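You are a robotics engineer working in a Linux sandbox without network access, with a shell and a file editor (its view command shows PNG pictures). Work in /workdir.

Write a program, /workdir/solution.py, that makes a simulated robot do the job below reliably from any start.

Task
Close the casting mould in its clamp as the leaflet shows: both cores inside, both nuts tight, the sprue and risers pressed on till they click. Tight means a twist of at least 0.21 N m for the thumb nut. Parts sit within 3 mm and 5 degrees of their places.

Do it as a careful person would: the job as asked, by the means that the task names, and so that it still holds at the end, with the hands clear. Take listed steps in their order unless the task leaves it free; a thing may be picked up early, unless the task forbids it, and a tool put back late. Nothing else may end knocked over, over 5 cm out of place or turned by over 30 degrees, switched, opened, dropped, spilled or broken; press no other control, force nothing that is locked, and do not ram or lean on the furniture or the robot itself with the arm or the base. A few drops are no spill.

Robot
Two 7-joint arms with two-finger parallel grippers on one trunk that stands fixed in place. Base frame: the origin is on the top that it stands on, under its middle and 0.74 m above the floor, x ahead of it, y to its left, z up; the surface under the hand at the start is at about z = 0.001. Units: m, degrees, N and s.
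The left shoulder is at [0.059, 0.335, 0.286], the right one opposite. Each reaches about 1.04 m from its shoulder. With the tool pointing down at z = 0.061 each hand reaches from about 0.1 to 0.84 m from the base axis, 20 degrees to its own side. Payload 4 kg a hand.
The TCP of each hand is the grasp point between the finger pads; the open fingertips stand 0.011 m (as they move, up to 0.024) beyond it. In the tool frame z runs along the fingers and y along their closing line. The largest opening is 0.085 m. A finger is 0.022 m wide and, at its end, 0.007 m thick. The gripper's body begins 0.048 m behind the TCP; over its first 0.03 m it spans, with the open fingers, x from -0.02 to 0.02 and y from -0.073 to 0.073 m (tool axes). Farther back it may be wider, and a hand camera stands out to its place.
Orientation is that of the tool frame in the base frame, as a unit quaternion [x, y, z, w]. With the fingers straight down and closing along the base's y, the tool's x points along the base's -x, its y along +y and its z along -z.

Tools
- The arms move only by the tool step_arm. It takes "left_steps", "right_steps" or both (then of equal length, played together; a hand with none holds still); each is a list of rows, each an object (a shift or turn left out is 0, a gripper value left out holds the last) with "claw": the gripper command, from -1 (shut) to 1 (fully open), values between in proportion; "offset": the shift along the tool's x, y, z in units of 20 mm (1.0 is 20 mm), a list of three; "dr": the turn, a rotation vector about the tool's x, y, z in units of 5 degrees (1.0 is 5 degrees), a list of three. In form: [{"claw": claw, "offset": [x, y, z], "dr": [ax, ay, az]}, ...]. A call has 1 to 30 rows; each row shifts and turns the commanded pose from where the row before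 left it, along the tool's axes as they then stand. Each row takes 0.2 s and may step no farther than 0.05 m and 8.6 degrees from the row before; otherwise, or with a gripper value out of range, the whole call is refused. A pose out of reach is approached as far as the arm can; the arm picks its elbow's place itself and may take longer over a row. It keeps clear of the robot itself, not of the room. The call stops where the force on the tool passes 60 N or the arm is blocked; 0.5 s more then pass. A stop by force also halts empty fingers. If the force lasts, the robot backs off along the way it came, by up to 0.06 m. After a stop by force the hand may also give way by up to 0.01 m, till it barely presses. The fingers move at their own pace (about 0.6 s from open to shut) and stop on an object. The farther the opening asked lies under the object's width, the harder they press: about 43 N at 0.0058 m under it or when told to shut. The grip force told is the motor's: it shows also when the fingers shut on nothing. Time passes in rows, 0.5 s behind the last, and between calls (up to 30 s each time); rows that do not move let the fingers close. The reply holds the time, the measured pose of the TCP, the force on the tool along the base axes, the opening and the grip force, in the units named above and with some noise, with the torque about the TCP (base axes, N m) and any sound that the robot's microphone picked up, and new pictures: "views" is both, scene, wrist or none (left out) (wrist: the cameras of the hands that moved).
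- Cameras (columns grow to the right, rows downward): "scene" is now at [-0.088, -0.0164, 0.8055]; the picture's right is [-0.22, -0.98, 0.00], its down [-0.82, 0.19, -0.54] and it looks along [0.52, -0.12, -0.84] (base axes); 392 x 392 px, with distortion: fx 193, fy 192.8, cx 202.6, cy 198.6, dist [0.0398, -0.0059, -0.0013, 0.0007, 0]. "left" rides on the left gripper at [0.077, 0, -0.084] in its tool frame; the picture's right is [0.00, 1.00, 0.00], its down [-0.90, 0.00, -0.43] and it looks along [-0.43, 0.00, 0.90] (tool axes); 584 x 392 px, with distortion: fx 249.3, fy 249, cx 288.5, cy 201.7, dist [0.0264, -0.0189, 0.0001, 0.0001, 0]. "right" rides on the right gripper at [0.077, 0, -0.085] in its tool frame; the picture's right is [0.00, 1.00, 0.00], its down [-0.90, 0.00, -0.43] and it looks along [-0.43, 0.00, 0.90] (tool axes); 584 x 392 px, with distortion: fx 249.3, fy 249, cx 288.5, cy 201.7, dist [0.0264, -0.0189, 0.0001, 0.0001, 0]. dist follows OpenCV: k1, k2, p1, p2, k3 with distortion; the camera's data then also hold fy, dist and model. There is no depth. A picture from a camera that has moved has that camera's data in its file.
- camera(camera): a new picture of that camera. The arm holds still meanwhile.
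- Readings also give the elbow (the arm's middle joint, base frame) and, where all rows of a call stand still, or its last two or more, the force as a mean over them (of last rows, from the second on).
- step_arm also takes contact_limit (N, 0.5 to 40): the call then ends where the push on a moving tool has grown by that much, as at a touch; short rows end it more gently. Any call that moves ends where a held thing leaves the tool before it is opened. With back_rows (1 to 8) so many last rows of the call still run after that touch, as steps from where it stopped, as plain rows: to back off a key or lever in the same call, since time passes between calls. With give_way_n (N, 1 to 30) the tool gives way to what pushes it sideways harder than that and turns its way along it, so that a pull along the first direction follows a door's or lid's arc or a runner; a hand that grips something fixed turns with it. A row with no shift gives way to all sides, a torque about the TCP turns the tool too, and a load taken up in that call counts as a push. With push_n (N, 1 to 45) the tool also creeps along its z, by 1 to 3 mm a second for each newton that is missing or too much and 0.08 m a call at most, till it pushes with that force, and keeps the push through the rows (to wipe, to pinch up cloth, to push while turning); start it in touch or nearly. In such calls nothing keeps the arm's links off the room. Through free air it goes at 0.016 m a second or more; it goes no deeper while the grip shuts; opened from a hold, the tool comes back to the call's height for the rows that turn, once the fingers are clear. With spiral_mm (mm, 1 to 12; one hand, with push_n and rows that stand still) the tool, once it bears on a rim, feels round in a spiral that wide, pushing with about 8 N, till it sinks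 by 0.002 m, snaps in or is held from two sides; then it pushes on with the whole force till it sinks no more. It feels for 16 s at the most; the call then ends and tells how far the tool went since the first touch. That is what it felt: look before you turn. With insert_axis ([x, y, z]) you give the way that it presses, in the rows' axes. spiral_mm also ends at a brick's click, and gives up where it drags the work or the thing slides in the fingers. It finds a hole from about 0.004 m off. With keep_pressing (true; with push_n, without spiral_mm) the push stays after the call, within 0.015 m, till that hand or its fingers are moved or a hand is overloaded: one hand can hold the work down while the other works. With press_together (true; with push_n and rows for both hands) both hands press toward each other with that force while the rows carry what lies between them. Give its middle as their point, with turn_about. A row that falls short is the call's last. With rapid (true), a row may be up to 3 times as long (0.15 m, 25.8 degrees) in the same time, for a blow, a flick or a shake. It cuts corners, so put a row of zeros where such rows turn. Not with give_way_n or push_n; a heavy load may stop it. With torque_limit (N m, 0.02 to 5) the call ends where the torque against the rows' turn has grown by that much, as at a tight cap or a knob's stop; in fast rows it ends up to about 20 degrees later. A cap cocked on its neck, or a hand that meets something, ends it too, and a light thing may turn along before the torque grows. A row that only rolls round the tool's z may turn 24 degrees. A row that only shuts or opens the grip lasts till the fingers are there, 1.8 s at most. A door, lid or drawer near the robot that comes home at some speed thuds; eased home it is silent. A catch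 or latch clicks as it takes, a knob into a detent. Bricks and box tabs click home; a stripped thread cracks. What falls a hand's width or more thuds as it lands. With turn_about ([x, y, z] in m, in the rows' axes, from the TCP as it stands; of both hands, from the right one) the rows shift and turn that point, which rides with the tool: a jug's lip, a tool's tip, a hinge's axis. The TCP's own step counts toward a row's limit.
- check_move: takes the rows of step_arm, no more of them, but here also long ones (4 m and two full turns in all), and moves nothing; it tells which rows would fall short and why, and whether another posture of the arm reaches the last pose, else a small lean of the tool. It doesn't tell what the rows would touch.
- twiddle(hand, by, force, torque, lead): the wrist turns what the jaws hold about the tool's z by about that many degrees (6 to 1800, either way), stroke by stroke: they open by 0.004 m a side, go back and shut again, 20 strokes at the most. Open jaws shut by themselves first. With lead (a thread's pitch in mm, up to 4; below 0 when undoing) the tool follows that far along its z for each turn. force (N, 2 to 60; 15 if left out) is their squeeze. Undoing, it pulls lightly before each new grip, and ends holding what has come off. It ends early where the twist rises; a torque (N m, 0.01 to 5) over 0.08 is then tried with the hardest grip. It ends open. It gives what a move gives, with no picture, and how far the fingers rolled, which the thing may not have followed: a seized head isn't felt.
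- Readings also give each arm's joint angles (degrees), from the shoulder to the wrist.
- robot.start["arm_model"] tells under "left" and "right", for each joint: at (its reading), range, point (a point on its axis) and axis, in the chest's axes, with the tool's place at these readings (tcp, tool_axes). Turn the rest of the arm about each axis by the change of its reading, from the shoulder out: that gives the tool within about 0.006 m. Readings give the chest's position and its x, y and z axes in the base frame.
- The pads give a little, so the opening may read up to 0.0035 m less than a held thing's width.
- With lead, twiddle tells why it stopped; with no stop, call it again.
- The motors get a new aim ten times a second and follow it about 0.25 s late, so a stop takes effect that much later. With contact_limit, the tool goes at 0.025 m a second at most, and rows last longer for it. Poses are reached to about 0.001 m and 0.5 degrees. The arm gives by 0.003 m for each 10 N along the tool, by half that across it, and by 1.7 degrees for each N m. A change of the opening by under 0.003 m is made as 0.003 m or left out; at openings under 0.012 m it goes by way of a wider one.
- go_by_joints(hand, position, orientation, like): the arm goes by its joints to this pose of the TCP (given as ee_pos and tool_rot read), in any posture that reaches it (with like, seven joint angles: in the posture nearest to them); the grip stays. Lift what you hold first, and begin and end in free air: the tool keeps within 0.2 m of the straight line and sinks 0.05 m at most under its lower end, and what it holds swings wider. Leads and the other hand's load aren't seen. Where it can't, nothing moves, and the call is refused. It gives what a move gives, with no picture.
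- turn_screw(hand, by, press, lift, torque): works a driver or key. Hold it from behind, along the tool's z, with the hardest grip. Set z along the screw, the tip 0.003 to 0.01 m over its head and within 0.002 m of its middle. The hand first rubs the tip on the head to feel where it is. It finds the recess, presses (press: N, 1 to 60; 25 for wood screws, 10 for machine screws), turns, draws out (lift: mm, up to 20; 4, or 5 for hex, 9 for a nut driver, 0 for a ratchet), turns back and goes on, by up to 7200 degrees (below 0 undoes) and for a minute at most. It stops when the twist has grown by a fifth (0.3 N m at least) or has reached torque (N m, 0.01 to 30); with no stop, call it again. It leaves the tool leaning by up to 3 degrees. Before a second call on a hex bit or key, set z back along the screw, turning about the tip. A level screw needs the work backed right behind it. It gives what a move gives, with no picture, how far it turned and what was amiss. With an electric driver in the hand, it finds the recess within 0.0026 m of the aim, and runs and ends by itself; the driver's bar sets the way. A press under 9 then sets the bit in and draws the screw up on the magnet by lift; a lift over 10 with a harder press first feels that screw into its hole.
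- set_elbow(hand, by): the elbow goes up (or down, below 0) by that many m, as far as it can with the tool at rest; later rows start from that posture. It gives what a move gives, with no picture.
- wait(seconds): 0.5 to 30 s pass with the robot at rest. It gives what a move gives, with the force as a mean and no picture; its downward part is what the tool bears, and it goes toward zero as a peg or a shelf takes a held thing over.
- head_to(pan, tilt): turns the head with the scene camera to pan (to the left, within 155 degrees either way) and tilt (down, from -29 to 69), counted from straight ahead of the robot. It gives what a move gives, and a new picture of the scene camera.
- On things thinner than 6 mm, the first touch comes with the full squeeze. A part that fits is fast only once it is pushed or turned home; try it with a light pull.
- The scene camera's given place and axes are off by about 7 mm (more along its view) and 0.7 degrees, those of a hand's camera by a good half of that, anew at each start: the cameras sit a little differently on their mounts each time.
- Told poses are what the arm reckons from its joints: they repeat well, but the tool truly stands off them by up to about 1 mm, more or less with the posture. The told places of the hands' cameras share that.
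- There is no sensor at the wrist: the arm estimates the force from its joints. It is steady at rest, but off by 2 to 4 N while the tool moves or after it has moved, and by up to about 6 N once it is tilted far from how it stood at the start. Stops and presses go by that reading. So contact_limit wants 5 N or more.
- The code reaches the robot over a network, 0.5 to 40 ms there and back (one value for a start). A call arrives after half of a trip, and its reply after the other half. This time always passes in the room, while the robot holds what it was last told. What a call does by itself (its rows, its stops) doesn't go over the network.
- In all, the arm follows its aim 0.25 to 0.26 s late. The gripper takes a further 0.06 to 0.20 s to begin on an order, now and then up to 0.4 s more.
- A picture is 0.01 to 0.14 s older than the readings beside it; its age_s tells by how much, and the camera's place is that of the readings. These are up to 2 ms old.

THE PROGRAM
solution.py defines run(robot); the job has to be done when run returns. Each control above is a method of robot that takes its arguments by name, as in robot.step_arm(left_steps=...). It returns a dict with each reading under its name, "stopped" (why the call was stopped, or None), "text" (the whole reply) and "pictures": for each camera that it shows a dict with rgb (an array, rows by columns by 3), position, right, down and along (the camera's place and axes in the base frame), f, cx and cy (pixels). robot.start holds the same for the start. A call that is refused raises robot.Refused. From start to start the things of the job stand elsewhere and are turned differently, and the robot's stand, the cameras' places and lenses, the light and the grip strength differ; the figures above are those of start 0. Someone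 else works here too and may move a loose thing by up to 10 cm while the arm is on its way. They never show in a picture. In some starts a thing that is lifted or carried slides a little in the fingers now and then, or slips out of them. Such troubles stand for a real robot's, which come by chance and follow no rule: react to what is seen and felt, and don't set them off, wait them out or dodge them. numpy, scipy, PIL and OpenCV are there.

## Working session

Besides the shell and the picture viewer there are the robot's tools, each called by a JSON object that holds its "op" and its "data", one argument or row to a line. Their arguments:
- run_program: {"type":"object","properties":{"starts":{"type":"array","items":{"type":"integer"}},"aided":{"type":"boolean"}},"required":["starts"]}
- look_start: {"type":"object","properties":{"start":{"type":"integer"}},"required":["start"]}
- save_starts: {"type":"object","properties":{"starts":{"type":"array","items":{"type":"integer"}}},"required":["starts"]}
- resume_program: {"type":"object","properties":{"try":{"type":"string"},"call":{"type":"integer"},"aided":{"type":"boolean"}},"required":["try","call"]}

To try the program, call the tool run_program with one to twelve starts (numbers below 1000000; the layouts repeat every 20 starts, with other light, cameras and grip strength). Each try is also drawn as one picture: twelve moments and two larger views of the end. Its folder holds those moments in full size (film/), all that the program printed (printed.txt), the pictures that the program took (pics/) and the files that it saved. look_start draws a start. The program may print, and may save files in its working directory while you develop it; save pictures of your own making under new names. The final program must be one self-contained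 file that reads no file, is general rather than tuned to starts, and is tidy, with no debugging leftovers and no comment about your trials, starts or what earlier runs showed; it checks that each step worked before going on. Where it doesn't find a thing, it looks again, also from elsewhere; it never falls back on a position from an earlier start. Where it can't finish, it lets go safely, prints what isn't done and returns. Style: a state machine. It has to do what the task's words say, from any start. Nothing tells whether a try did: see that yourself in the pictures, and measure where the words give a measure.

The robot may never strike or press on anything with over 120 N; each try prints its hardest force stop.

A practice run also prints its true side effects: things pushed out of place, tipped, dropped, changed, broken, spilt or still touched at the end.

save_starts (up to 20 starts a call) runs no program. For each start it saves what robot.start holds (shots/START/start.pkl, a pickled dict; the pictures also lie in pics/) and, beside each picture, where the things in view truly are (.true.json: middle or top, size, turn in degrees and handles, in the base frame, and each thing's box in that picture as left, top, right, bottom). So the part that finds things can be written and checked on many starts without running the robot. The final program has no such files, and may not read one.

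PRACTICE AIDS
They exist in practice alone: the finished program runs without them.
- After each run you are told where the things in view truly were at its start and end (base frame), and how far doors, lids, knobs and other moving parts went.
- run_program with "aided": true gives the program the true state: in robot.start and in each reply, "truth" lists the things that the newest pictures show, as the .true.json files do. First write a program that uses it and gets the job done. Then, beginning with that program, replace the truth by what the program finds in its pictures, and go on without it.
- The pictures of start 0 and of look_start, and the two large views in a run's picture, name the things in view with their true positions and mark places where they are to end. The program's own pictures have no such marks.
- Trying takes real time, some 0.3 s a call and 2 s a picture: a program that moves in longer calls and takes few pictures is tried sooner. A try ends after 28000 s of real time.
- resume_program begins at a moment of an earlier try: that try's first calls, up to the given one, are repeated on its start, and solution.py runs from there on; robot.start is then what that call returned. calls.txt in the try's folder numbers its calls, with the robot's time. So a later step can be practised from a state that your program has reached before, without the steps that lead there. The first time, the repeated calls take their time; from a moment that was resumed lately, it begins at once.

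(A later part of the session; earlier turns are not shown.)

View /workdir/m1.png

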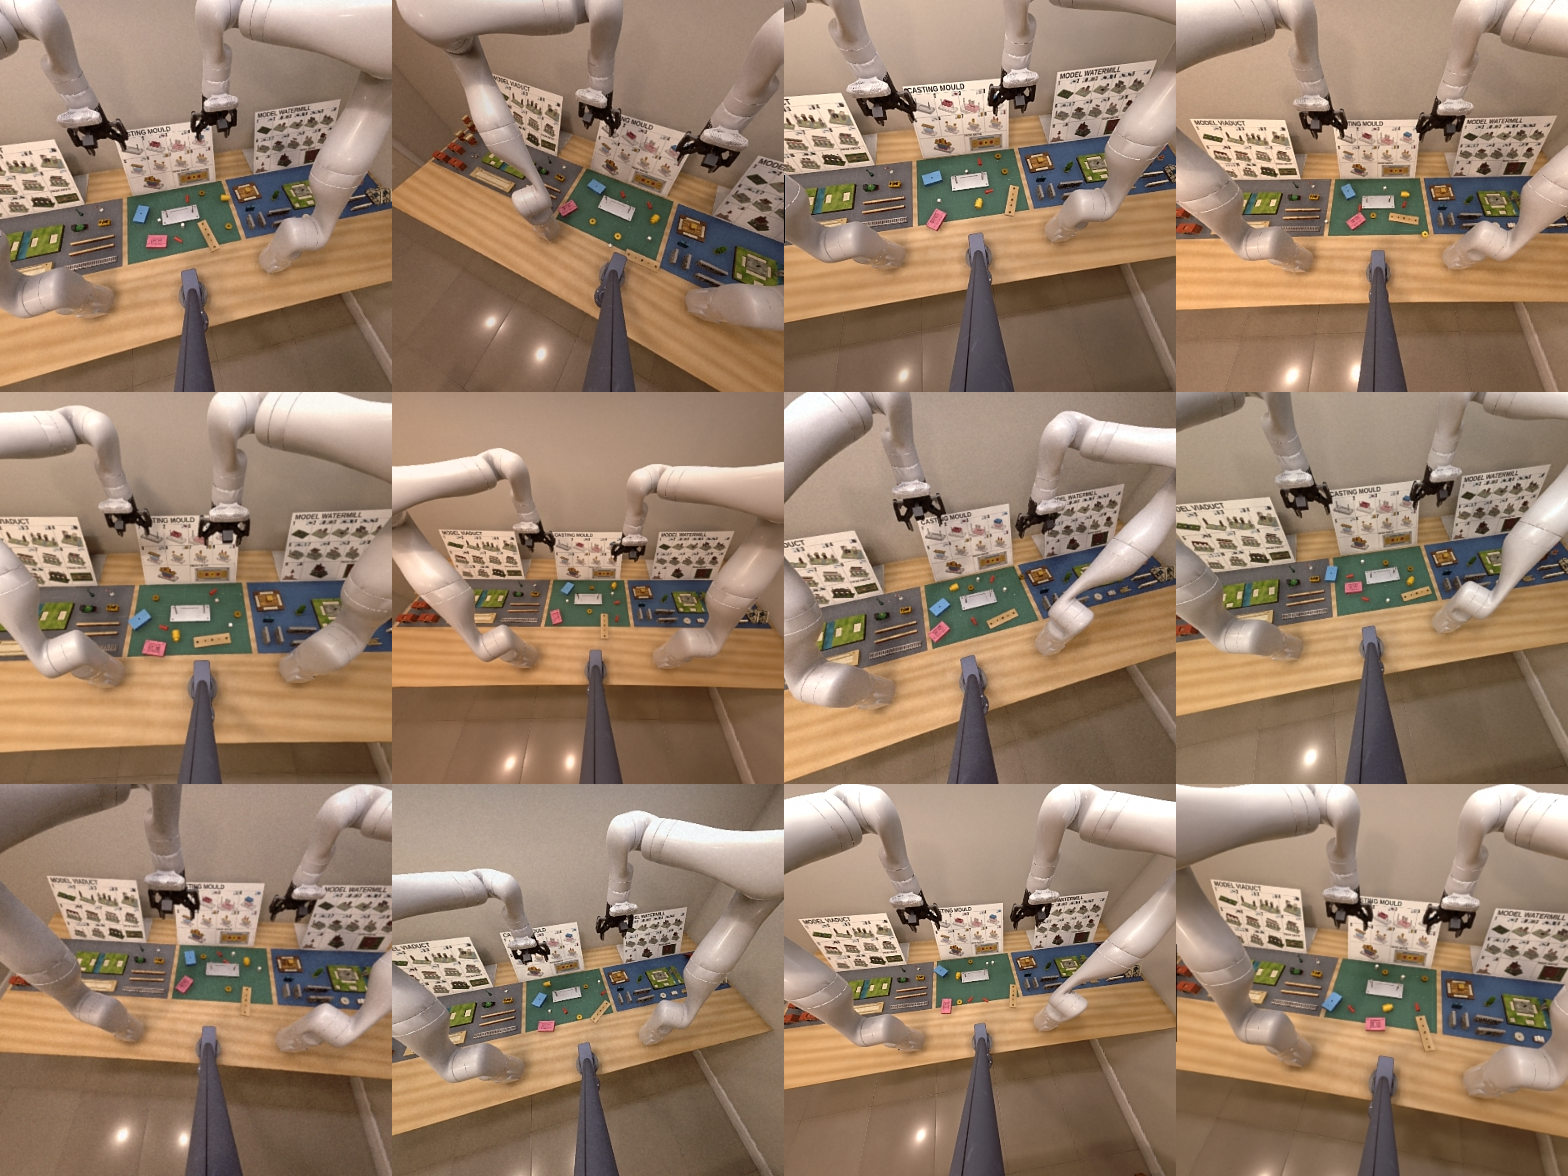

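View /workdir/a.png

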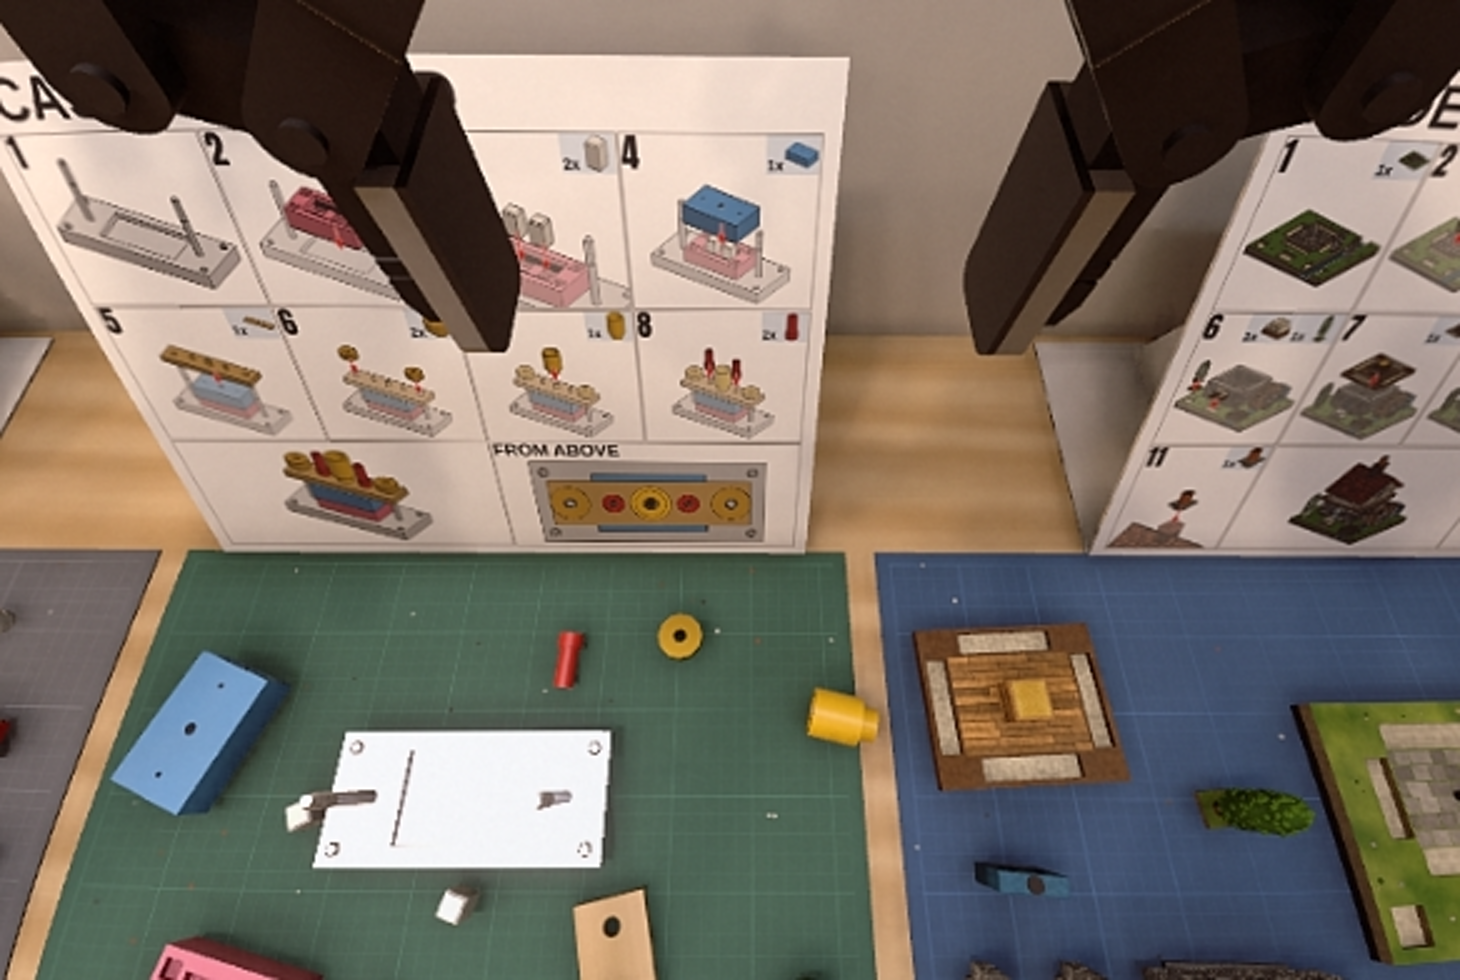

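```bash
mkdir -p /workdir/dev; cd /workdir; cat > dev/lib0.py <<'E'
import numpy as np, cv2, time, pickle, os
from scipy.spatial.transform import Rotation as Rot
def Rz(d): return Rot.from_euler('z',d,degrees=True).as_matrix()
def Ry(d): return Rot.from_euler('y',d,degrees=True).as_matrix()
def Rx(d): return Rot.from_euler('x',d,degrees=True).as_matrix()
DOWN=np.diag([-1.,1,-1])
class Bot:
    def __init__(s,robot):
        s.r=robot; s.last=dict(robot.start); s.claw={'left':1.,'right':1.}; s.n=0
    def upd(s,rep):
        s.last.update(rep); return rep
    def pose(s,h):
        return np.array(s.last[h+'_ee_pos']),Rot.from_quat(s.last[h+'_tool_rot']).as_matrix()
    def rows(s,h,p,R,claw=None,step=0.04,dstep=8.0,frm=None):
        p0,R0=frm or s.pose(h)
        rv=Rot.from_matrix(R0.T@R).as_rotvec()
        n=int(max(1,np.ceil(np.linalg.norm(p-p0)/step),np.ceil(np.degrees(np.linalg.norm(rv))/dstep)))
        out=[]
        for i in range(n):
            Ri=R0@Rot.from_rotvec(rv*i/n).as_matrix()
            row={'offset':list(map(float,Ri.T@(p-p0)/n/0.02)),'dr':list(map(float,np.degrees(rv)/n/5))}
            if claw is not None: row['claw']=claw
            out.append(row)
        return out
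    def move(s,h,p,R=None,claw=None,step=0.04,dstep=8.0,**kw):
        p=np.array(p,float)
        if R is None: R=s.pose(h)[1]
        rows=s.rows(h,p,R,claw,step,dstep)
        for i in range(0,len(rows),30):
            rep=s.upd(s.r.step_arm(**{h+'_steps':rows[i:i+30]},**kw))
            if rep['stopped']: print('STOP',rep['stopped']);break
        q,Q=s.pose(h)
        print('move',h,np.round(p,4),'err',np.round((q-p)*1000,1),np.round(np.degrees(Rot.from_matrix(Q@R.T).as_rotvec()),2),'F',rep[h+'_force'],'J',rep[h+'_joint angles'],'t',rep['t'])
        return rep
    def pic(s,h,name=None):
        rep=s.upd(s.r.camera(camera=h))
        P=rep['pictures'][h]
        if h!='scene': P['tcp']=s.pose(h)
        P['truth']=rep.get('truth')
        pickle.dump(P,open(f'p{s.n:03d}_{name or h}.pkl','wb')); s.n+=1
        return P
    def camat(s,h,target,dist,R):
        cam=np.array([0.077,0,-0.0845]); al=np.array([-0.43,0,0.903])
        return np.array(target)-R@(cam+al*dist)
E
cat dev/lib0.py > solution.py; cat >> solution.py <<'E'
def run(robot):
    b=Bot(robot)
    print(os.getcwd(), robot.start.get('truth'))
    b.move('left',[0.30,0.40,0.36],DOWN)
    h='right'
    R=Ry(-30)@DOWN
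    for y,z,d in [(0.0,0.14,0.30),(0.1,0.19,0.19),(-0.1,0.19,0.19),(0.1,0.09,0.19),(-0.1,0.09,0.19)]:
        x=0.5+z*0.36
        rep=b.move(h,b.camat(h,[x,y,z],d,R),R)
        b.pic(h)
    print(rep['text'])
    b.move(h,[0.35,0,0.25],DOWN)
    for name,t in [('base',[0.35,0.0,0.01]),('lower',[0.232,0.109,0.02]),('upper',[0.375,0.165,0.02]),('riser',[0.419,-0.052,0.01]),('nut',[0.433,-0.127,0.01]),('sprue',[0.383,-0.233,0.017]),('bar',[0.216,-0.109,0.011]),('core',[0.284,-0.008,0.014])]:
        p=np.array(t)+[0,0,0.05]
        if name=='base': p[2]=0.13
        q,_=b.pose(h)
        b.move(h,[q[0],q[1],0.15],DOWN); b.move(h,[p[0],p[1],0.15],DOWN)
        b.move(h,p,DOWN); b.pic(h,name)
    q,_=b.pose(h)
    b.move(h,[q[0],q[1],0.2],DOWN)
E
```

```text
(no output)
```

{"op": "run_program", "data": {
  "starts": [0],
  "aided": true
}}

```text
start 0: the program ran to its end; ended at 44 s after 45 calls; force stops 0; side effects: none; picture: runs/003_start0/film.png
truly, at the start (base frame, m): lower mould half middle [0.232, 0.109, 0.014], turned -102.0 degrees; window core middle [0.329, 0.09, 0.014], turned -66.0 degrees; window core middle [0.284, -0.008, 0.014], turned -108.0 degrees; upper mould half middle [0.375, 0.165, 0.016], turned 159.0 degrees; clamp bar middle [0.216, -0.109, 0.011], turned 13.0 degrees; thumb nut middle [0.235, -0.205, 0.01], turned 119.0 degrees; vent riser middle [0.224, 0.021, 0.009], turned -132.0 degrees; thumb nut middle [0.433, -0.127, 0.01], turned -89.0 degrees; vent riser middle [0.419, -0.052, 0.009], turned 176.0 degrees; pouring sprue middle [0.383, -0.233, 0.017], turned -103.0 degrees; mould leaflet middle [0.592, -0.005, 0.133], turned -90.0 degrees; model coal wagon middle [0.368, 0.325, 0.016], turned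 -94.0 degrees; model railway signal middle [0.443, 0.349, 0.028], turned -90.0 degrees; loft floor middle [0.393, -0.346, 0.019], turned -87.0 degrees; sluice gate middle [0.298, -0.326, 0.022], turned -94.0 degrees; short stone wall middle [0.228, -0.301, 0.026], turned 0.0 degrees
truly, at the end (base frame, m): lower mould half middle [0.232, 0.109, 0.014], turned -102.0 degrees; window core middle [0.329, 0.09, 0.014], turned -66.0 degrees; window core middle [0.284, -0.008, 0.014], turned -108.0 degrees; upper mould half middle [0.375, 0.165, 0.016], turned 159.0 degrees; clamp bar middle [0.216, -0.109, 0.011], turned 13.0 degrees; thumb nut middle [0.235, -0.205, 0.01], turned 119.0 degrees; vent riser middle [0.224, 0.021, 0.009], turned -132.0 degrees; thumb nut middle [0.433, -0.127, 0.01], turned -89.0 degrees; vent riser middle [0.419, -0.052, 0.009], turned 176.0 degrees; pouring sprue middle [0.383, -0.233, 0.017], turned -103.0 degrees; mould leaflet middle [0.592, -0.005, 0.133], turned -90.0 degrees; short stone wall middle [0.228, -0.301, 0.026], turned 0.0 degrees; model steam engine middle [0.368, 0.425, 0.022], turned -85.0 degrees; long brick parapet middle [0.3, 0.37, 0.011], turned -90.0 degrees; long brick parapet middle [0.258, 0.37, 0.011], turned -89.0 degrees; model coal wagon middle [0.368, 0.325, 0.016], turned -94.0 degrees
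rr [ 0.  -0.5  0.7] [-0.11 -0.34 -0.11] F [-0.8, 0.0, -1.2] J [40.3, 55.9, -35.9, 72.3, 33.8, 62.1, 100.1] t 24.0
move right [0.375  0.1645 0.15  ] err [-0.4 -0.7 -0.5] [0.11 0.23 0.11] F [0.0, 0.7, 0.0] J [39.5, 50.8, -38.7, 67.5, 30.4, 71.5, 103.3] t 24.9
move right [ 0.419 -0.052  0.15 ] err [ 0.5 -0.5 -0.1] [0.23 0.23 0.11] F [0.4, 2.5, -1.6] J [9.7, 36.8, -43.2, 97.5, 28.7, 57.4, 117.0] t 26.6
move right [ 0.419 -0.052  0.06 ] err [-0.2  0.6 -0.5] [-0.11 -0.23 -0.34] F [0.1, 0.5, 0.0] J [15.0, 44.1, -35.6, 102.9, 35.6, 44.6, 110.5] t 27.8
move right [ 0.4188 -0.0514  0.15  ] err [0.2 0.1 0.2] [ 0.23 -0.11  0.11] F [0.8, -0.7, 0.4] J [10.4, 36.4, -42.5, 97.6, 28.4, 57.1, 117.1] t 29.1
move right [ 0.433 -0.127  0.15 ] err [ 0.5 -0.9  0.2] [-0.34  0.    0.11] F [-1.1, 1.5, -0.2] J [-0.8, 33.6, -43.7, 103.0, 28.2, 55.0, 125.2] t 30.0
move right [ 0.433 -0.127  0.06 ] err [-0.8  0.6 -0. ] [-0.23  0.23  0.11] F [-0.5, 0.3, -1.3] J [4.2, 42.1, -36.7, 108.4, 36.7, 42.2, 118.0] t 31.1
move right [ 0.4322 -0.1264  0.15  ] err [-0.1 -0.7  0.2] [ 0.46 -0.23 -0.34] F [0.3, 1.0, -1.4] J [-1.8, 33.5, -44.6, 103.7, 28.3, 54.2, 124.7] t 32.2
move right [ 0.383 -0.233  0.15 ] err [ 0.1 -0.2  0.6] [-0.11 -0.23  0.11] F [0.3, 1.4, 0.6] J [-19.9, 24.1, -47.8, 118.8, 24.6, 47.1, 137.6] t 33.4
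move right [ 0.383 -0.233  0.067] err [-0.9  0.4 -0.8] [-0.34  0.46  0.11] F [-1.4, -0.7, -0.7] J [-10.0, 33.9, -36.7, 124.4, 37.4, 33.5, 125.7] t 34.5
move right [ 0.3821 -0.2326  0.15  ] err [ 0.3 -0.5  0.6] [ 0.23 -0.11  0.11] F [0.4, 1.2, -1.6] J [-20.9, 24.3, -48.9, 118.9, 24.9, 47.1, 137.3] t 35.6
move right [ 0.216 -0.109  0.15 ] err [ 1.1  0.4 -0.2] [ 0.    0.   -0.34] F [-0.1, 1.0, -1.5] J [9.8, 16.8, -53.5, 129.3, 20.2, 42.4, 102.3] t 37.6
move right [ 0.216 -0.109  0.061] err [-0.6  0.8 -0.2] [-0.11  0.23  0.23] F [0.8, 0.7, -0.8] J [28.2, 29.2, -34.7, 136.5, 41.6, 24.6, 81.9] t 39.0
move right [ 0.2154 -0.1082  0.15  ] err [-0.2 -0.4  0.5] [ 0.11 -0.23 -0.23] F [0.1, 1.6, -1.8] J [10.2, 16.2, -53.2, 129.6, 19.7, 42.1, 102.6] t 40.1
move right [ 0.284 -0.008  0.15 ] err [-0.1  0.5 -0.3] [-0.11  0.   -0.23] F [-0.6, 0.7, -0.7] J [22.7, 30.6, -46.0, 109.1, 27.7, 52.1, 97.4] t 41.6
move right [ 0.284 -0.008  0.064] err [-0.4  0.3 -0.3] [-0.11  0.    0.23] F [0.7, -1.2, -1.1] J [29.1, 39.1, -37.7, 114.5, 37.6, 39.2, 89.3] t 42.7
move right [ 0.2836 -0.0077  0.2   ] err [ 0.6 -1.3  1.1] [0.46 0.   0.34] F [-0.5, 1.3, -0.6] J [18.4, 26.1, -50.7, 104.9, 23.1, 59.5, 102.2] t 44.0
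```

```bash
cd /workdir; ls runs/003_start0 runs/003_start0/*/ | head -80; head -c 600 runs/003_start0/printed.txt; echo; sed -n 2,30p runs/003_start0/printed.txt | cut -c1-220; head -5 runs/003_start0/calls.txt | cut -c1-200
```

```text
runs/003_start0:
calls.txt
film
film.png
p000_right.pkl
p001_right.pkl
p002_right.pkl
p003_right.pkl
p004_right.pkl
p005_base.pkl
p006_lower.pkl
p007_upper.pkl
p008_riser.pkl
p009_nut.pkl
p010_sprue.pkl
p011_bar.pkl
p012_core.pkl
pics
printed.txt
solution.py

runs/003_start0/film/:
00_0s.png
01_6s.png
02_11s.png
03_11s.png
04_17s.png
05_22s.png
06_28s.png
07_33s.png
08_39s.png
09_39s.png
10_44s.png
11_44s.png

runs/003_start0/pics/:
000_left.json
000_left.png
000_right.json
000_right.png
000_scene.json
000_scene.png
004_right.json
004_right.png
006_right.json
006_right.png
008_right.json
008_right.png
011_right.json
011_right.png
013_right.json
013_right.png
019_right.json
019_right.png
023_right.json
023_right.png
028_right.json
028_right.png
033_right.json
033_right.png
037_right.json
037_right.png
042_right.json
042_right.png
047_right.json
047_right.png
051_right.json
051_right.png
/workdir/runs/003_start0 [{'name': 'lower mould half', 'centre': [0.232, 0.109, 0.014], 'size': [0.08, 0.05, 0.024], 'yaw': -102.0, 'tilt': 0, 'foot_top_z': [0.002, 0.026]}, {'name': 'window core', 'centre': [0.329, 0.09, 0.014], 'size': [0.013, 0.013, 0.023], 'yaw': -66.0, 'tilt': 0, 'foot_top_z': [0.002, 0.025]}, {'name': 'window core', 'centre': [0.284, -0.008, 0.014], 'size': [0.013, 0.013, 0.023], 'yaw': -108.0, 'tilt': 0, 'foot_top_z': [0.002, 0.025]}, {'name': 'upper mould half', 'centre': [0.375, 0.165, 0.016], 'size': [0.08, 0.05, 0.028], 'yaw': 159.0, 'tilt': 0, 'foot_top_z': [0.002,
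move left [0.3  0.4  0.36] err [-0.5  0.1 -0.4] [-0.11 -0.11  0.  ] F [2.0, -1.4, -1.6] J [51.0, -18.0, 48.8, 105.8, 13.3, 86.3, 175.4] t 4.3
move right [0.4122 0.     0.2754] err [ 0.3  0.1 -0. ] [ 0.03 -0.13 -0.11] F [0.2, 0.9, 0.7] J [36.5, 17.4, -29.0, 102.6, 43.8, 55.8, 93.1] t 6.0
move right [0.5208 0.1    0.2631] err [-0.1  0.  -0.2] [ 0.   -0.02  0.  ] F [-0.2, 0.2, 0.5] J [39.7, 36.2, -26.4, 75.5, 47.1, 62.8, 101.1] t 7.5
move right [ 0.5208 -0.1     0.2631] err [-0.6 -0.1 -0.1] [ 0.22 -0.13  0.06] F [0.7, 0.4, -1.6] J [14.8, 17.8, -28.3, 104.7, 41.9, 42.8, 112.6] t 9.2
move right [0.4848 0.1    0.1631] err [-0.5  0.4 -0.5] [-0.3   0.34 -0.2 ] F [0.5, 0.0, -2.0] J [44.0, 40.2, -23.0, 88.1, 54.7, 52.2, 85.3] t 11.2
move right [ 0.4848 -0.1     0.1631] err [ 1.1 -1.3 -0.6] [-0.14 -0.02  0.08] F [-0.1, 1.3, 0.3] J [25.5, 23.6, -19.0, 118.7, 63.3, 30.3, 84.7] t 13.1
t: 13.1
left_ee_pos: [0.2996, 0.3999, 0.3596]
left_tool_rot: [0.0, 1.0, -0.001, 0.0]
left_force: [1.8, -1.3, -1.9]
left_ft_torque: [0.24, 0.28, 0.07]
left_opening: 0.0853
left_finger_force: 0.0
left_joint angles: [51.0, -17.9, 48.7, 105.8, 13.3, 86.3, 175.4]
left_elbow: [-0.0128, 0.4321, 0.688]
right_ee_pos: [0.4859, -0.1013, 0.1625]
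right_tool_rot: [-0.001, 0.966, -0.001, 0.259]
right_force: [-0.1, 1.3, 0.3]
right_ft_torque: [-0.36, 0.18, -0.21]
right_opening: 0.0853
right_finger_force: 0.1
right_joint angles: [25.5, 23.6, -19.0, 118.7, 63.3, 30.3, 84.7]
right_elbow: [0.213, -0.264, 0.6721]
right joints allow a turn about the tool's z of: [360.0, -100.0]
chest position: [-0.0001, -0.0001, 0.2857]
chest axes: [[1.0, -0.0001, 0.0], [0.0001, 1.0, 0.0], [0.0, 0.0, 1.0]]
head pan, tilt: [-12.8, 57.5]
move right [0.35 0.   0.25] err [0.2 0.6 0.9] [ 0.23 -0.46  0.  ] F [-0.3, -0.9, -1.6] J [17.9, 27.3, -46.3, 90.8, 20.8, 70.5, 112.0] t 14.7
move right [0.3502 0.0006 0.15  ] err [-1.3  0.3 -1. ] [-0.11  0.34  0.23] F [-0.2, 0.4, 0.3] J [21.0, 34.9, -42.0, 100.2, 27.2, 55.9, 106.6] t 15.8
1 4.3 s step_arm
2 6.0 s step_arm
3 6.0 s camera
4 7.5 s step_arm
5 7.5 s camera
```

```bash
cd /workdir; cat > dev/mont.py <<'E'
import cv2,sys,numpy as np,pickle
def load(f):
    if f.endswith('.pkl'):
        P=pickle.load(open(f,'rb')); return cv2.cvtColor(P['rgb'],cv2.COLOR_RGB2BGR)
    return cv2.imread(f)
def mont(files,out,cols=2,scale=1,crop=None,rot=True,label=True):
    ims=[]
    for f in files:
        im=load(f) if isinstance(f,str) else f
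        if crop: im=im[crop[1]:crop[3],crop[0]:crop[2]]
        if rot: im=cv2.rotate(im,cv2.ROTATE_180)
        im=cv2.resize(im,None,fx=scale,fy=scale,interpolation=cv2.INTER_CUBIC)
        if label and isinstance(f,str): cv2.putText(im,f.split('/')[-1][:-4],(3,14),0,0.5,(0,255,255),1)
        ims.append(im)
    H=max(i.shape[0] for i in ims);W=max(i.shape[1] for i in ims)
    ims=[cv2.copyMakeBorder(i,0,H-i.shape[0],0,W-i.shape[1],cv2.BORDER_CONSTANT) for i in ims]
    while len(ims)%cols: ims.append(np.zeros_like(ims[0]))
    cv2.imwrite(out,np.vstack([np.hstack(ims[i:i+cols]) for i in range(0,len(ims),cols)]))
if __name__=='__main__':
    import argparse
    a=argparse.ArgumentParser();a.add_argument('f',nargs='+');a.add_argument('-o',default='/workdir/a.png');a.add_argument('-c',type=int,default=2);a.add_argument('-s',type=float,default=1);a.add_argument('-k');a.add_argument('-n',action='store_true')
    a=a.parse_args()
    mont(a.f,a.o,a.c,a.s,list(map(int,a.k.split(','))) if a.k else None,not a.n)
E
R=runs/003_start0; python3 dev/mont.py $R/p00[1-4]*.pkl -s 1.6 -k 60,0,530,330 -o a.png;  python3 dev/mont.py $R/p00[5-9]*.pkl $R/p01*.pkl -s 1.6 -c 4 -k 170,100,410,340 -o b.png
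```

```text
(no output)
```

View /workdir/a.png

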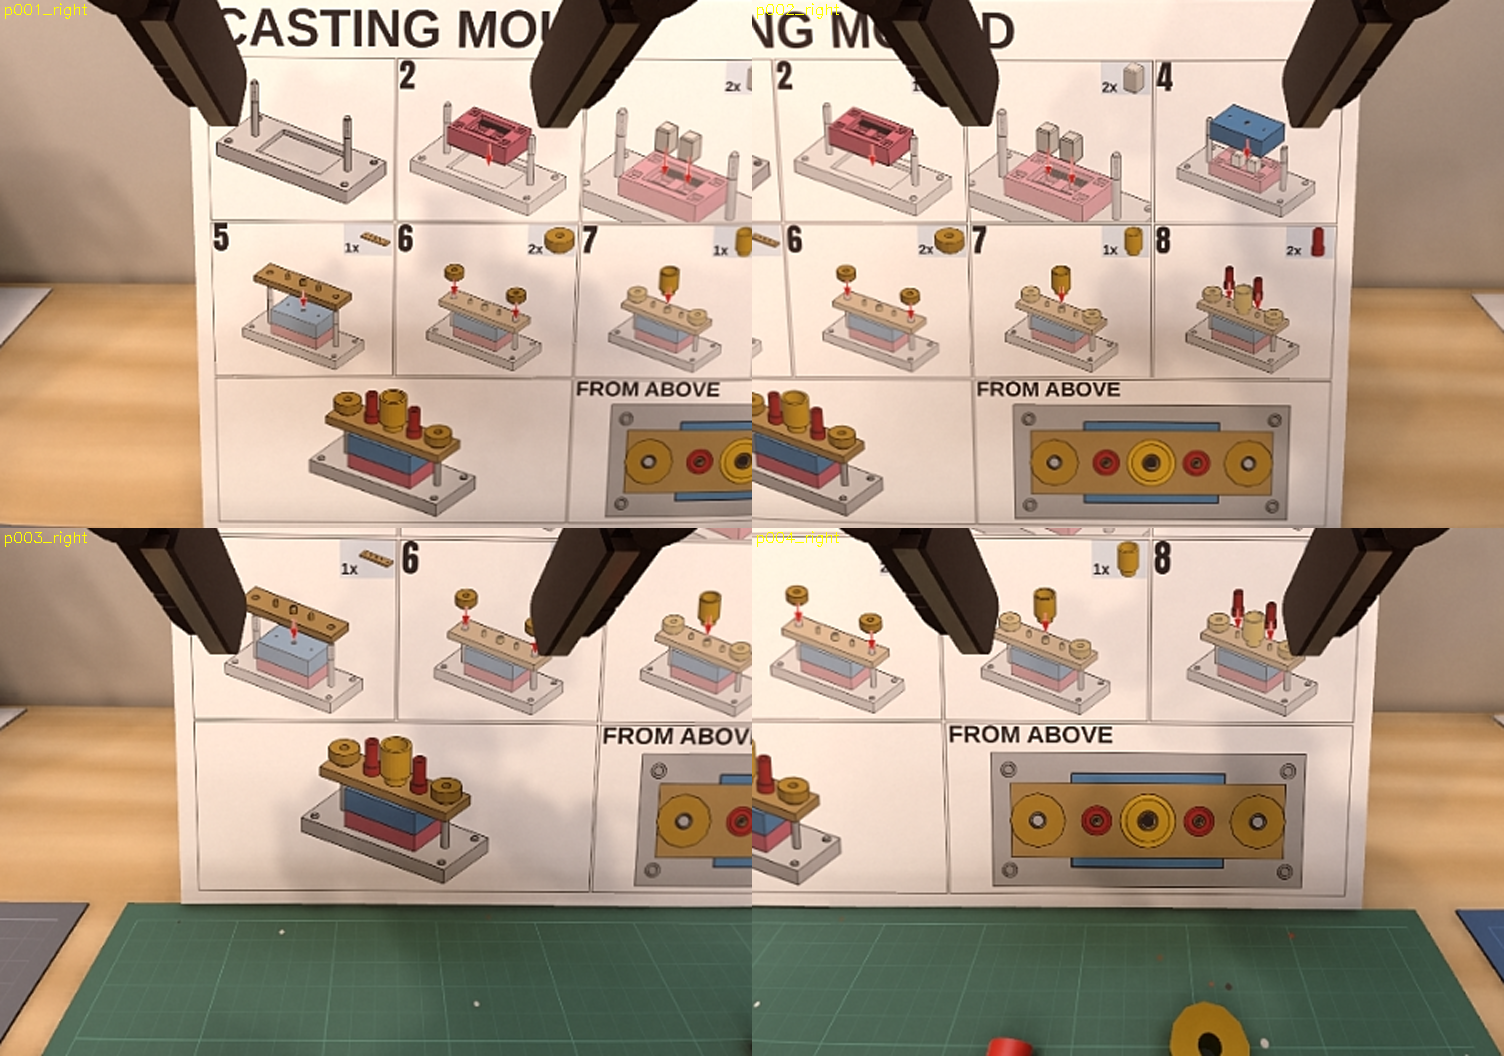

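View /workdir/b.png

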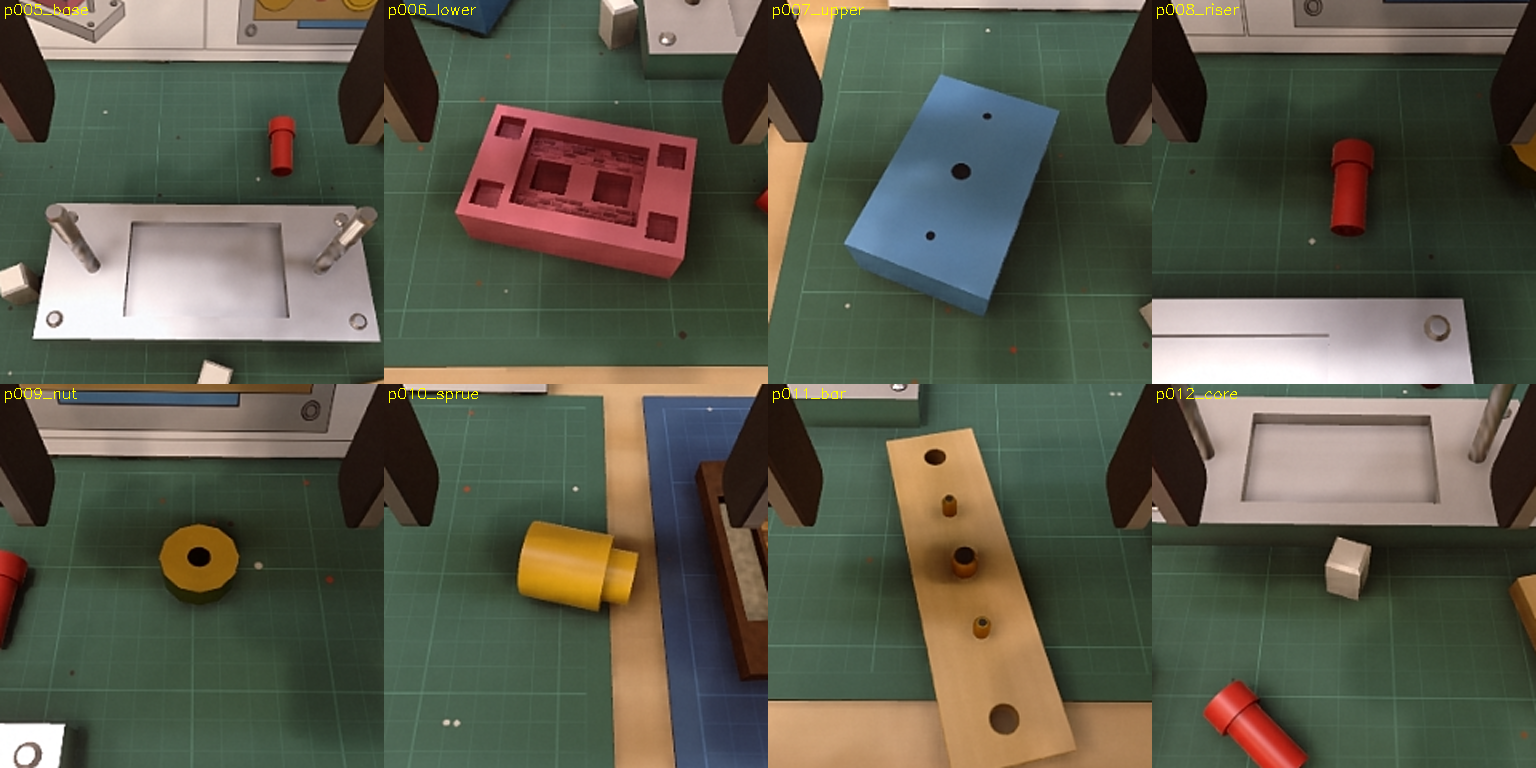

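```bash
cd /workdir; cat > dev/lib1.py <<'E'
def yawR(psi,tilt=0): return Rz(psi)@Ry(-tilt)@DOWN
def still(b,h,n=2,**kw): return b.upd(b.r.step_arm(**{h+'_steps':[{}]*n},**kw))
def yawto(b,h,p,psi0,psi1,tilt=0):
    n=int(np.ceil(abs(psi1-psi0)/120)) or 1
    q,_=b.pose(h)
    for i in range(1,n+1):
        b.move(h,q+(np.array(p)-q)*i/n,yawR(psi0+(psi1-psi0)*i/n,tilt))
E
cat dev/lib0.py dev/lib1.py > solution.py; cat >> solution.py <<'E'
def run(robot):
    b=Bot(robot)
    b.move('left',[0.27,0.58,0.32],yawR(60))
    h='right'
    B=np.array([0.35,0,0.0])
    psi=0
    for ps,z in [(0,0.20),(0,0.13),(-45,0.13),(-90,0.13),(-90,0.2),(-135,0.13),(-180,0.13),(-225,0.13),(-260,0.13)]:
        yawto(b,h,B+[0,0,z],psi,ps); psi=ps; still(b,h); b.pic(h,'base')
    yawto(b,h,B+[0,0,0.16],psi,0)
    for t in (20,40):
        R=yawR(0,t); b.move(h,b.camat(h,B+[0,0,0.04],0.24,R),R); still(b,h); b.pic(h,'baset')
    b.move(h,[0.3,0,0.15],DOWN)
    for c in (1,0.6,0.2,-0.2,-0.6,-0.8,-1):
        rep=b.upd(robot.step_arm(right_steps=[{'claw':c}]+[{}]*2)); print(c,rep['right_opening'],rep['right_finger_force'],rep['t']); b.pic(h,'fing%d'%(rep['right_opening']*10000))
    for off in ([0,0,0],[0,0,0],[.3,0,0],[.3,0,0],[.3,0,0],[.3,0,0],[-.3,0,0],[-.3,0,0],[-.3,0,0],[0,.5,0],[0,.5,0],[0,-.5,0],[0,-.5,0],[0,0,0],[0,0,1],[0,0,1],[0,0,-1]):
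        rep=b.upd(robot.step_arm(right_steps=[{'offset':[o/20 for o in off]}])); print(off,rep['right_ee_pos'],rep['right_tool_rot'],rep['right_force'],rep['t'])
    rep=b.upd(robot.wait(seconds=2)); print(rep['right_ee_pos'])
    # gripper seen from the side
    b.move(h,[0.33,-0.05,0.17],yawR(0),claw=1)
    Rl=yawR(90)@np.eye(3)
    Rl=Rz(-90)@Ry(-65)@DOWN
    b.move('left',[0.33,0.3,0.3],yawR(0))
    b.move('left',b.camat('left',[0.31,-0.05,0.27],0.28,Rl),Rl)
    for ps,c in ((0,1),(0,-1),(-90,1),(-90,0),(-90,-0.7),(-90,-1)):
        b.move(h,[0.33,-0.05,0.17],yawR(ps),claw=c); rep=still(b,h,4); P=b.pic('left','grip'); print('grip',b.n-1,rep['right_ee_pos'],rep['right_tool_rot'],rep['right_opening'])
    b.move('left',[0.33,0.3,0.3],yawR(0))
    b.move(h,[0.27,-0.58,0.32],yawR(-60),claw=1)
    h='left'; psi=0
    for ps,z in [(0,0.20),(0,0.13),(45,0.13),(90,0.13),(90,0.2),(135,0.13),(180,0.13),(225,0.13),(260,0.13)]:
        yawto(b,h,B+[0,0,z],psi,ps); psi=ps; still(b,h); b.pic(h,'baseL')
    rep=robot.head_to(pan=0,tilt=60); pickle.dump(rep['pictures']['scene'],open('scene.pkl','wb'))
E
```

```text
(no output)
```

{"op": "run_program", "data": {
  "starts": [0]
}}

```text
start 0: the program ran to its end; ended at 128 s after 121 calls; force stops 0; side effects: none; picture: runs/004_start0/film.png
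truly, at the start (base frame, m): lower mould half middle [0.232, 0.109, 0.014], turned -102.0 degrees; window core middle [0.329, 0.09, 0.014], turned -66.0 degrees; window core middle [0.284, -0.008, 0.014], turned -108.0 degrees; upper mould half middle [0.375, 0.165, 0.016], turned 159.0 degrees; clamp bar middle [0.216, -0.109, 0.011], turned 13.0 degrees; thumb nut middle [0.235, -0.205, 0.01], turned 119.0 degrees; vent riser middle [0.224, 0.021, 0.009], turned -132.0 degrees; thumb nut middle [0.433, -0.127, 0.01], turned -89.0 degrees; vent riser middle [0.419, -0.052, 0.009], turned 176.0 degrees; pouring sprue middle [0.383, -0.233, 0.017], turned -103.0 degrees; mould leaflet middle [0.592, -0.005, 0.133], turned -90.0 degrees; model coal wagon middle [0.368, 0.325, 0.016], turned -94.0 degrees; model railway signal middle [0.443, 0.349, 0.028], turned -90.0 degrees; loft floor middle [0.393, -0.346, 0.019], turned -87.0 degrees; sluice gate middle [0.298, -0.326, 0.022], turned -94.0 degrees; short stone wall middle [0.228, -0.301, 0.026], turned 0.0 degrees
truly, at the end (base frame, m): lower mould half middle [0.232, 0.109, 0.014], turned -102.0 degrees; window core middle [0.329, 0.09, 0.014], turned -66.0 degrees; window core middle [0.284, -0.008, 0.014], turned -108.0 degrees; clamp bar middle [0.216, -0.109, 0.011], turned 13.0 degrees; thumb nut middle [0.235, -0.205, 0.01], turned 119.0 degrees; vent riser middle [0.224, 0.021, 0.009], turned -132.0 degrees; thumb nut middle [0.433, -0.127, 0.01], turned -89.0 degrees; vent riser middle [0.419, -0.052, 0.009], turned 176.0 degrees; pouring sprue middle [0.383, -0.233, 0.017], turned -103.0 degrees; mould leaflet middle [0.592, -0.005, 0.133], turned -90.0 degrees; model poplar tree middle [0.333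, -0.461, 0.039], turned -85.0 degrees; scenic mill base middle [0.323, -0.631, 0.027], turned -90.0 degrees; millstone middle [0.203, -0.561, 0.008], turned -90.0 degrees; stone window wall middle [0.248, -0.441, 0.026], turned -92.0 degrees; stone door wall middle [0.198, -0.441, 0.026], turned -88.0 degrees; short stone wall middle [0.228, -0.301, 0.026], turned 0.0 degrees
.1, 108.0, 21.3, 53.6, 112.8] t 80.4
grip 19 [0.3304, -0.0499, 0.1709] [0.0, 1.0, -0.001, 0.001] 0.0
move right [ 0.33 -0.05  0.17] err [ 0.7  0.2 -0.8] [-0.08  0.24 -0.16] F [0.1, -0.6, 0.2] J [31.6, 22.1, -18.8, 108.5, 8.8, 51.0, 35.2] t 84.6
grip 20 [0.3305, -0.0495, 0.1694] [0.706, 0.708, -0.002, -0.001] 0.0848
move right [ 0.33 -0.05  0.17] err [-0.3 -0.1  0.1] [ 0.24 -0.41 -0.16] F [0.3, 0.0, -0.3] J [31.8, 21.5, -18.7, 109.1, 9.0, 50.4, 34.9] t 86.7
grip 21 [0.3298, -0.0501, 0.1701] [0.708, 0.706, 0.004, 0.001] 0.0425
move right [ 0.33 -0.05  0.17] err [ 0.2  0.1 -0.2] [-0.16 -0.   -0.16] F [-0.1, 0.5, -1.0] J [31.7, 21.9, -18.7, 108.6, 9.0, 51.0, 35.0] t 89.3
grip 22 [0.3302, -0.05, 0.1698] [0.708, 0.706, -0.001, 0.001] 0.0125
move right [ 0.33 -0.05  0.17] err [ 0.2  0.  -0.3] [-0.16 -0.   -0.16] F [-0.1, 0.6, -1.0] J [31.7, 21.9, -18.7, 108.6, 9.0, 50.9, 35.0] t 91.8
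grip 23 [0.3302, -0.05, 0.1697] [0.708, 0.706, -0.001, 0.001] 0.0
move left [0.33 0.3  0.3 ] err [0.3 0.1 1.2] [ 0.23  0.23 -0.11] F [0.1, -0.5, -2.1] J [115.9, -42.7, 60.5, 112.6, 36.2, 91.8, 117.8] t 96.5
move right [ 0.27 -0.58  0.32] err [ 1.7 -2.2 -1.8] [0.27 0.24 0.25] F [-1.4, 0.7, -0.8] J [-24.3, 3.2, 27.7, 101.5, -1.5, 76.0, 172.5] t 99.8
move left [0.35 0.   0.2 ] err [ 0.3 -1.5  0.1] [0. 0. 0.] F [2.4, 1.1, -2.9] J [58.0, 24.0, 13.3, 97.1, -6.2, 59.6, 137.4] t 105.2
move left [0.35 0.   0.13] err [-0.1  0.1 -0.4] [0.   0.11 0.11] F [2.1, 1.8, -2.4] J [57.8, 29.7, 13.4, 103.3, -8.9, 48.0, 139.8] t 107.0
move left [0.35 0.   0.13] err [0.1 0.  0. ] [0.   0.   0.28] F [1.5, 2.2, -0.8] J [65.7, 30.7, 25.0, 103.6, -16.6, 49.3, 101.9] t 109.7
move left [0.35 0.   0.13] err [0.  0.5 0. ] [-0.16  0.16 -0.16] F [1.4, 1.0, -2.6] J [73.0, 32.6, 36.4, 104.0, -24.5, 51.4, 64.7] t 112.4
move left [0.35 0.   0.2 ] err [-0.4 -0.9 -0.7] [ 0.16 -0.    0.16] F [0.2, 0.5, -3.5] J [77.0, 27.4, 41.3, 98.1, -19.9, 62.3, 60.4] t 115.0
move left [0.35 0.   0.13] err [-0.2 -0.3 -0.4] [-0.04 -0.11 -0.13] F [-0.4, 0.1, -0.7] J [80.7, 36.2, 48.9, 104.3, -32.9, 54.8, 27.5] t 117.7
move left [0.35 0.   0.13] err [-0.3  0.1 -0.2] [-0.11 -0.23  0.11] F [2.8, 2.1, -3.5] J [86.6, 40.5, 60.0, 104.7, -40.8, 59.3, -10.3] t 120.4
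move left [0.35 0.   0.13] err [ 0.8  0.2 -0.4] [ 0.04 -0.11  0.28] F [1.1, 2.6, -4.0] J [90.9, 46.7, 71.0, 104.6, -48.7, 66.2, -48.3] t 123.0
move left [0.35 0.   0.13] err [-0.5  0.1 -0.1] [ 0.01  0.16 -0.14] F [0.6, 0.4, -3.0] J [93.0, 51.5, 78.1, 104.7, -53.8, 71.8, -78.4] t 125.5
```

```bash
cd /workdir; R=runs/004_start0; grep -v '^move' $R/printed.txt | cut -c1-150; grep '^move' $R/printed.txt | head -12 | sed 's/err.*J/J/'; python3 dev/mont.py $R/p00[0-9]*.pkl $R/p010*.pkl $R/p027*.pkl -s 1 -c 4 -k 100,40,484,340 -o a.png;  python3 dev/mont.py $R/p01[89]*.pkl $R/p02[0-3]*.pkl -s 1.3 -c 3 -k 100,30,484,392 -o b.png
```

```text
1 0.0853 0.0 41.9
0.6 0.068 0.0 43.3
0.2 0.0512 0.2 44.8
-0.2 0.034 0.2 46.3
-0.6 0.0173 0.1 47.9
-0.8 0.0085 0.0 49.2
-1 0.0 34.2 50.7
[0, 0, 0] [0.2993, 0.0001, 0.1502] [0.0, 1.0, 0.001, 0.001] [-0.4, 0.6, -0.3] 51.5
[0, 0, 0] [0.2993, 0.0001, 0.1502] [0.0, 1.0, 0.001, 0.001] [-0.4, 0.7, -0.3] 52.2
[0.3, 0, 0] [0.2993, 0.0001, 0.1502] [0.0, 1.0, 0.001, 0.001] [-0.4, 0.7, -0.3] 52.9
[0.3, 0, 0] [0.2993, 0.0001, 0.1502] [0.0, 1.0, 0.001, 0.001] [-0.4, 0.6, -0.2] 53.6
[0.3, 0, 0] [0.2993, 0.0001, 0.1502] [0.0, 1.0, 0.001, 0.001] [-0.4, 0.7, -0.3] 54.3
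[0.3, 0, 0] [0.2983, 0.0003, 0.1501] [0.0, 1.0, 0.001, 0.001] [0.5, 0.0, 0.2] 55.1
[-0.3, 0, 0] [0.2984, 0.0003, 0.1502] [0.0, 1.0, 0.001, 0.001] [0.5, -0.1, 0.2] 55.8
[-0.3, 0, 0] [0.2995, 0.0001, 0.1503] [0.001, 1.0, 0.001, 0.001] [0.0, -0.4, -0.1] 56.5
[-0.3, 0, 0] [0.2993, 0.0001, 0.1502] [0.0, 1.0, 0.001, 0.001] [0.0, -0.4, 0.0] 57.2
[0, 0.5, 0] [0.2993, 0.0001, 0.1503] [0.0, 1.0, 0.001, 0.001] [0.0, -0.3, -0.1] 57.9
[0, 0.5, 0] [0.2994, 0.001, 0.1502] [0.0, 1.0, 0.001, 0.001] [0.0, -1.0, 0.0] 58.6
[0, -0.5, 0] [0.2994, 0.0002, 0.1504] [0.0, 1.0, 0.001, 0.001] [0.4, 0.2, -0.4] 59.4
[0, -0.5, 0] [0.2994, 0.0002, 0.1505] [0.0, 1.0, 0.001, 0.001] [0.4, 0.3, -0.4] 60.1
[0, 0, 0] [0.2994, 0.0002, 0.1504] [0.0, 1.0, 0.001, 0.001] [0.4, 0.2, -0.5] 60.8
[0, 0, 1] [0.299, 0.0003, 0.1492] [0.0, 1.0, 0.001, 0.001] [0.3, 0.3, 0.3] 61.5
[0, 0, 1] [0.2993, 0.0001, 0.1479] [0.0, 1.0, 0.001, 0.001] [0.7, -0.1, 0.1] 62.2
[0, 0, -1] [0.2991, 0.0001, 0.1492] [0.0, 1.0, 0.001, 0.001] [0.6, -0.1, -0.6] 63.0
[0.299, 0.0001, 0.1491]
grip 18 [0.3293, -0.0501, 0.1694] [0.0, 1.0, 0.0, -0.003] 0.0848
grip 19 [0.3304, -0.0499, 0.1709] [0.0, 1.0, -0.001, 0.001] 0.0
grip 20 [0.3305, -0.0495, 0.1694] [0.706, 0.708, -0.002, -0.001] 0.0848
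grip 21 [0.3298, -0.0501, 0.1701] [0.708, 0.706, 0.004, 0.001] 0.0425
grip 22 [0.3302, -0.05, 0.1698] [0.708, 0.706, -0.001, 0.001] 0.0125
grip 23 [0.3302, -0.05, 0.1697] [0.708, 0.706, -0.001, 0.001] 0.0
move left [0.27 0.58 0.32] J [-48.2, 2.8, 2.0, 101.4, -0.2, 75.7, 170.6] t 3.5
move right [0.35 0.   0.2 ] J [19.4, 30.7, -44.0, 96.0, 23.5, 63.1, 109.6] t 5.6
move right [0.35 0.   0.13] J [22.1, 36.3, -40.3, 101.7, 28.7, 52.9, 105.2] t 7.4
move right [0.35 0.   0.13] J [29.1, 33.1, -28.7, 101.9, 19.8, 50.2, 68.4] t 10.1
move right [0.35 0.   0.13] J [36.9, 30.9, -16.7, 102.6, 11.3, 48.0, 30.9] t 12.8
move right [0.35 0.   0.2 ] J [35.6, 25.0, -18.5, 96.8, 9.1, 59.5, 32.9] t 14.8
move right [0.35 0.   0.13] J [44.4, 29.8, -6.2, 102.7, 4.5, 47.8, -8.0] t 17.4
move right [0.35 0.   0.13] J [51.8, 29.5, 5.1, 103.0, -3.9, 47.6, -44.4] t 20.1
move right [0.35 0.   0.13] J [62.0, 30.3, 19.2, 103.3, -12.4, 48.6, -82.2] t 22.7
move right [0.35 0.   0.13] J [68.1, 31.3, 28.3, 103.6, -18.6, 49.9, -111.1] t 25.2
move right [3.497e-01 3.000e-04 1.402e-01] J [51.9, 28.4, 4.8, 102.6, -2.9, 48.9, -39.1] t 28.8
move right [3.499e-01 1.000e-04 1.501e-01] J [35.7, 29.3, -18.7, 101.0, 11.5, 51.6, 33.7] t 31.6
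```

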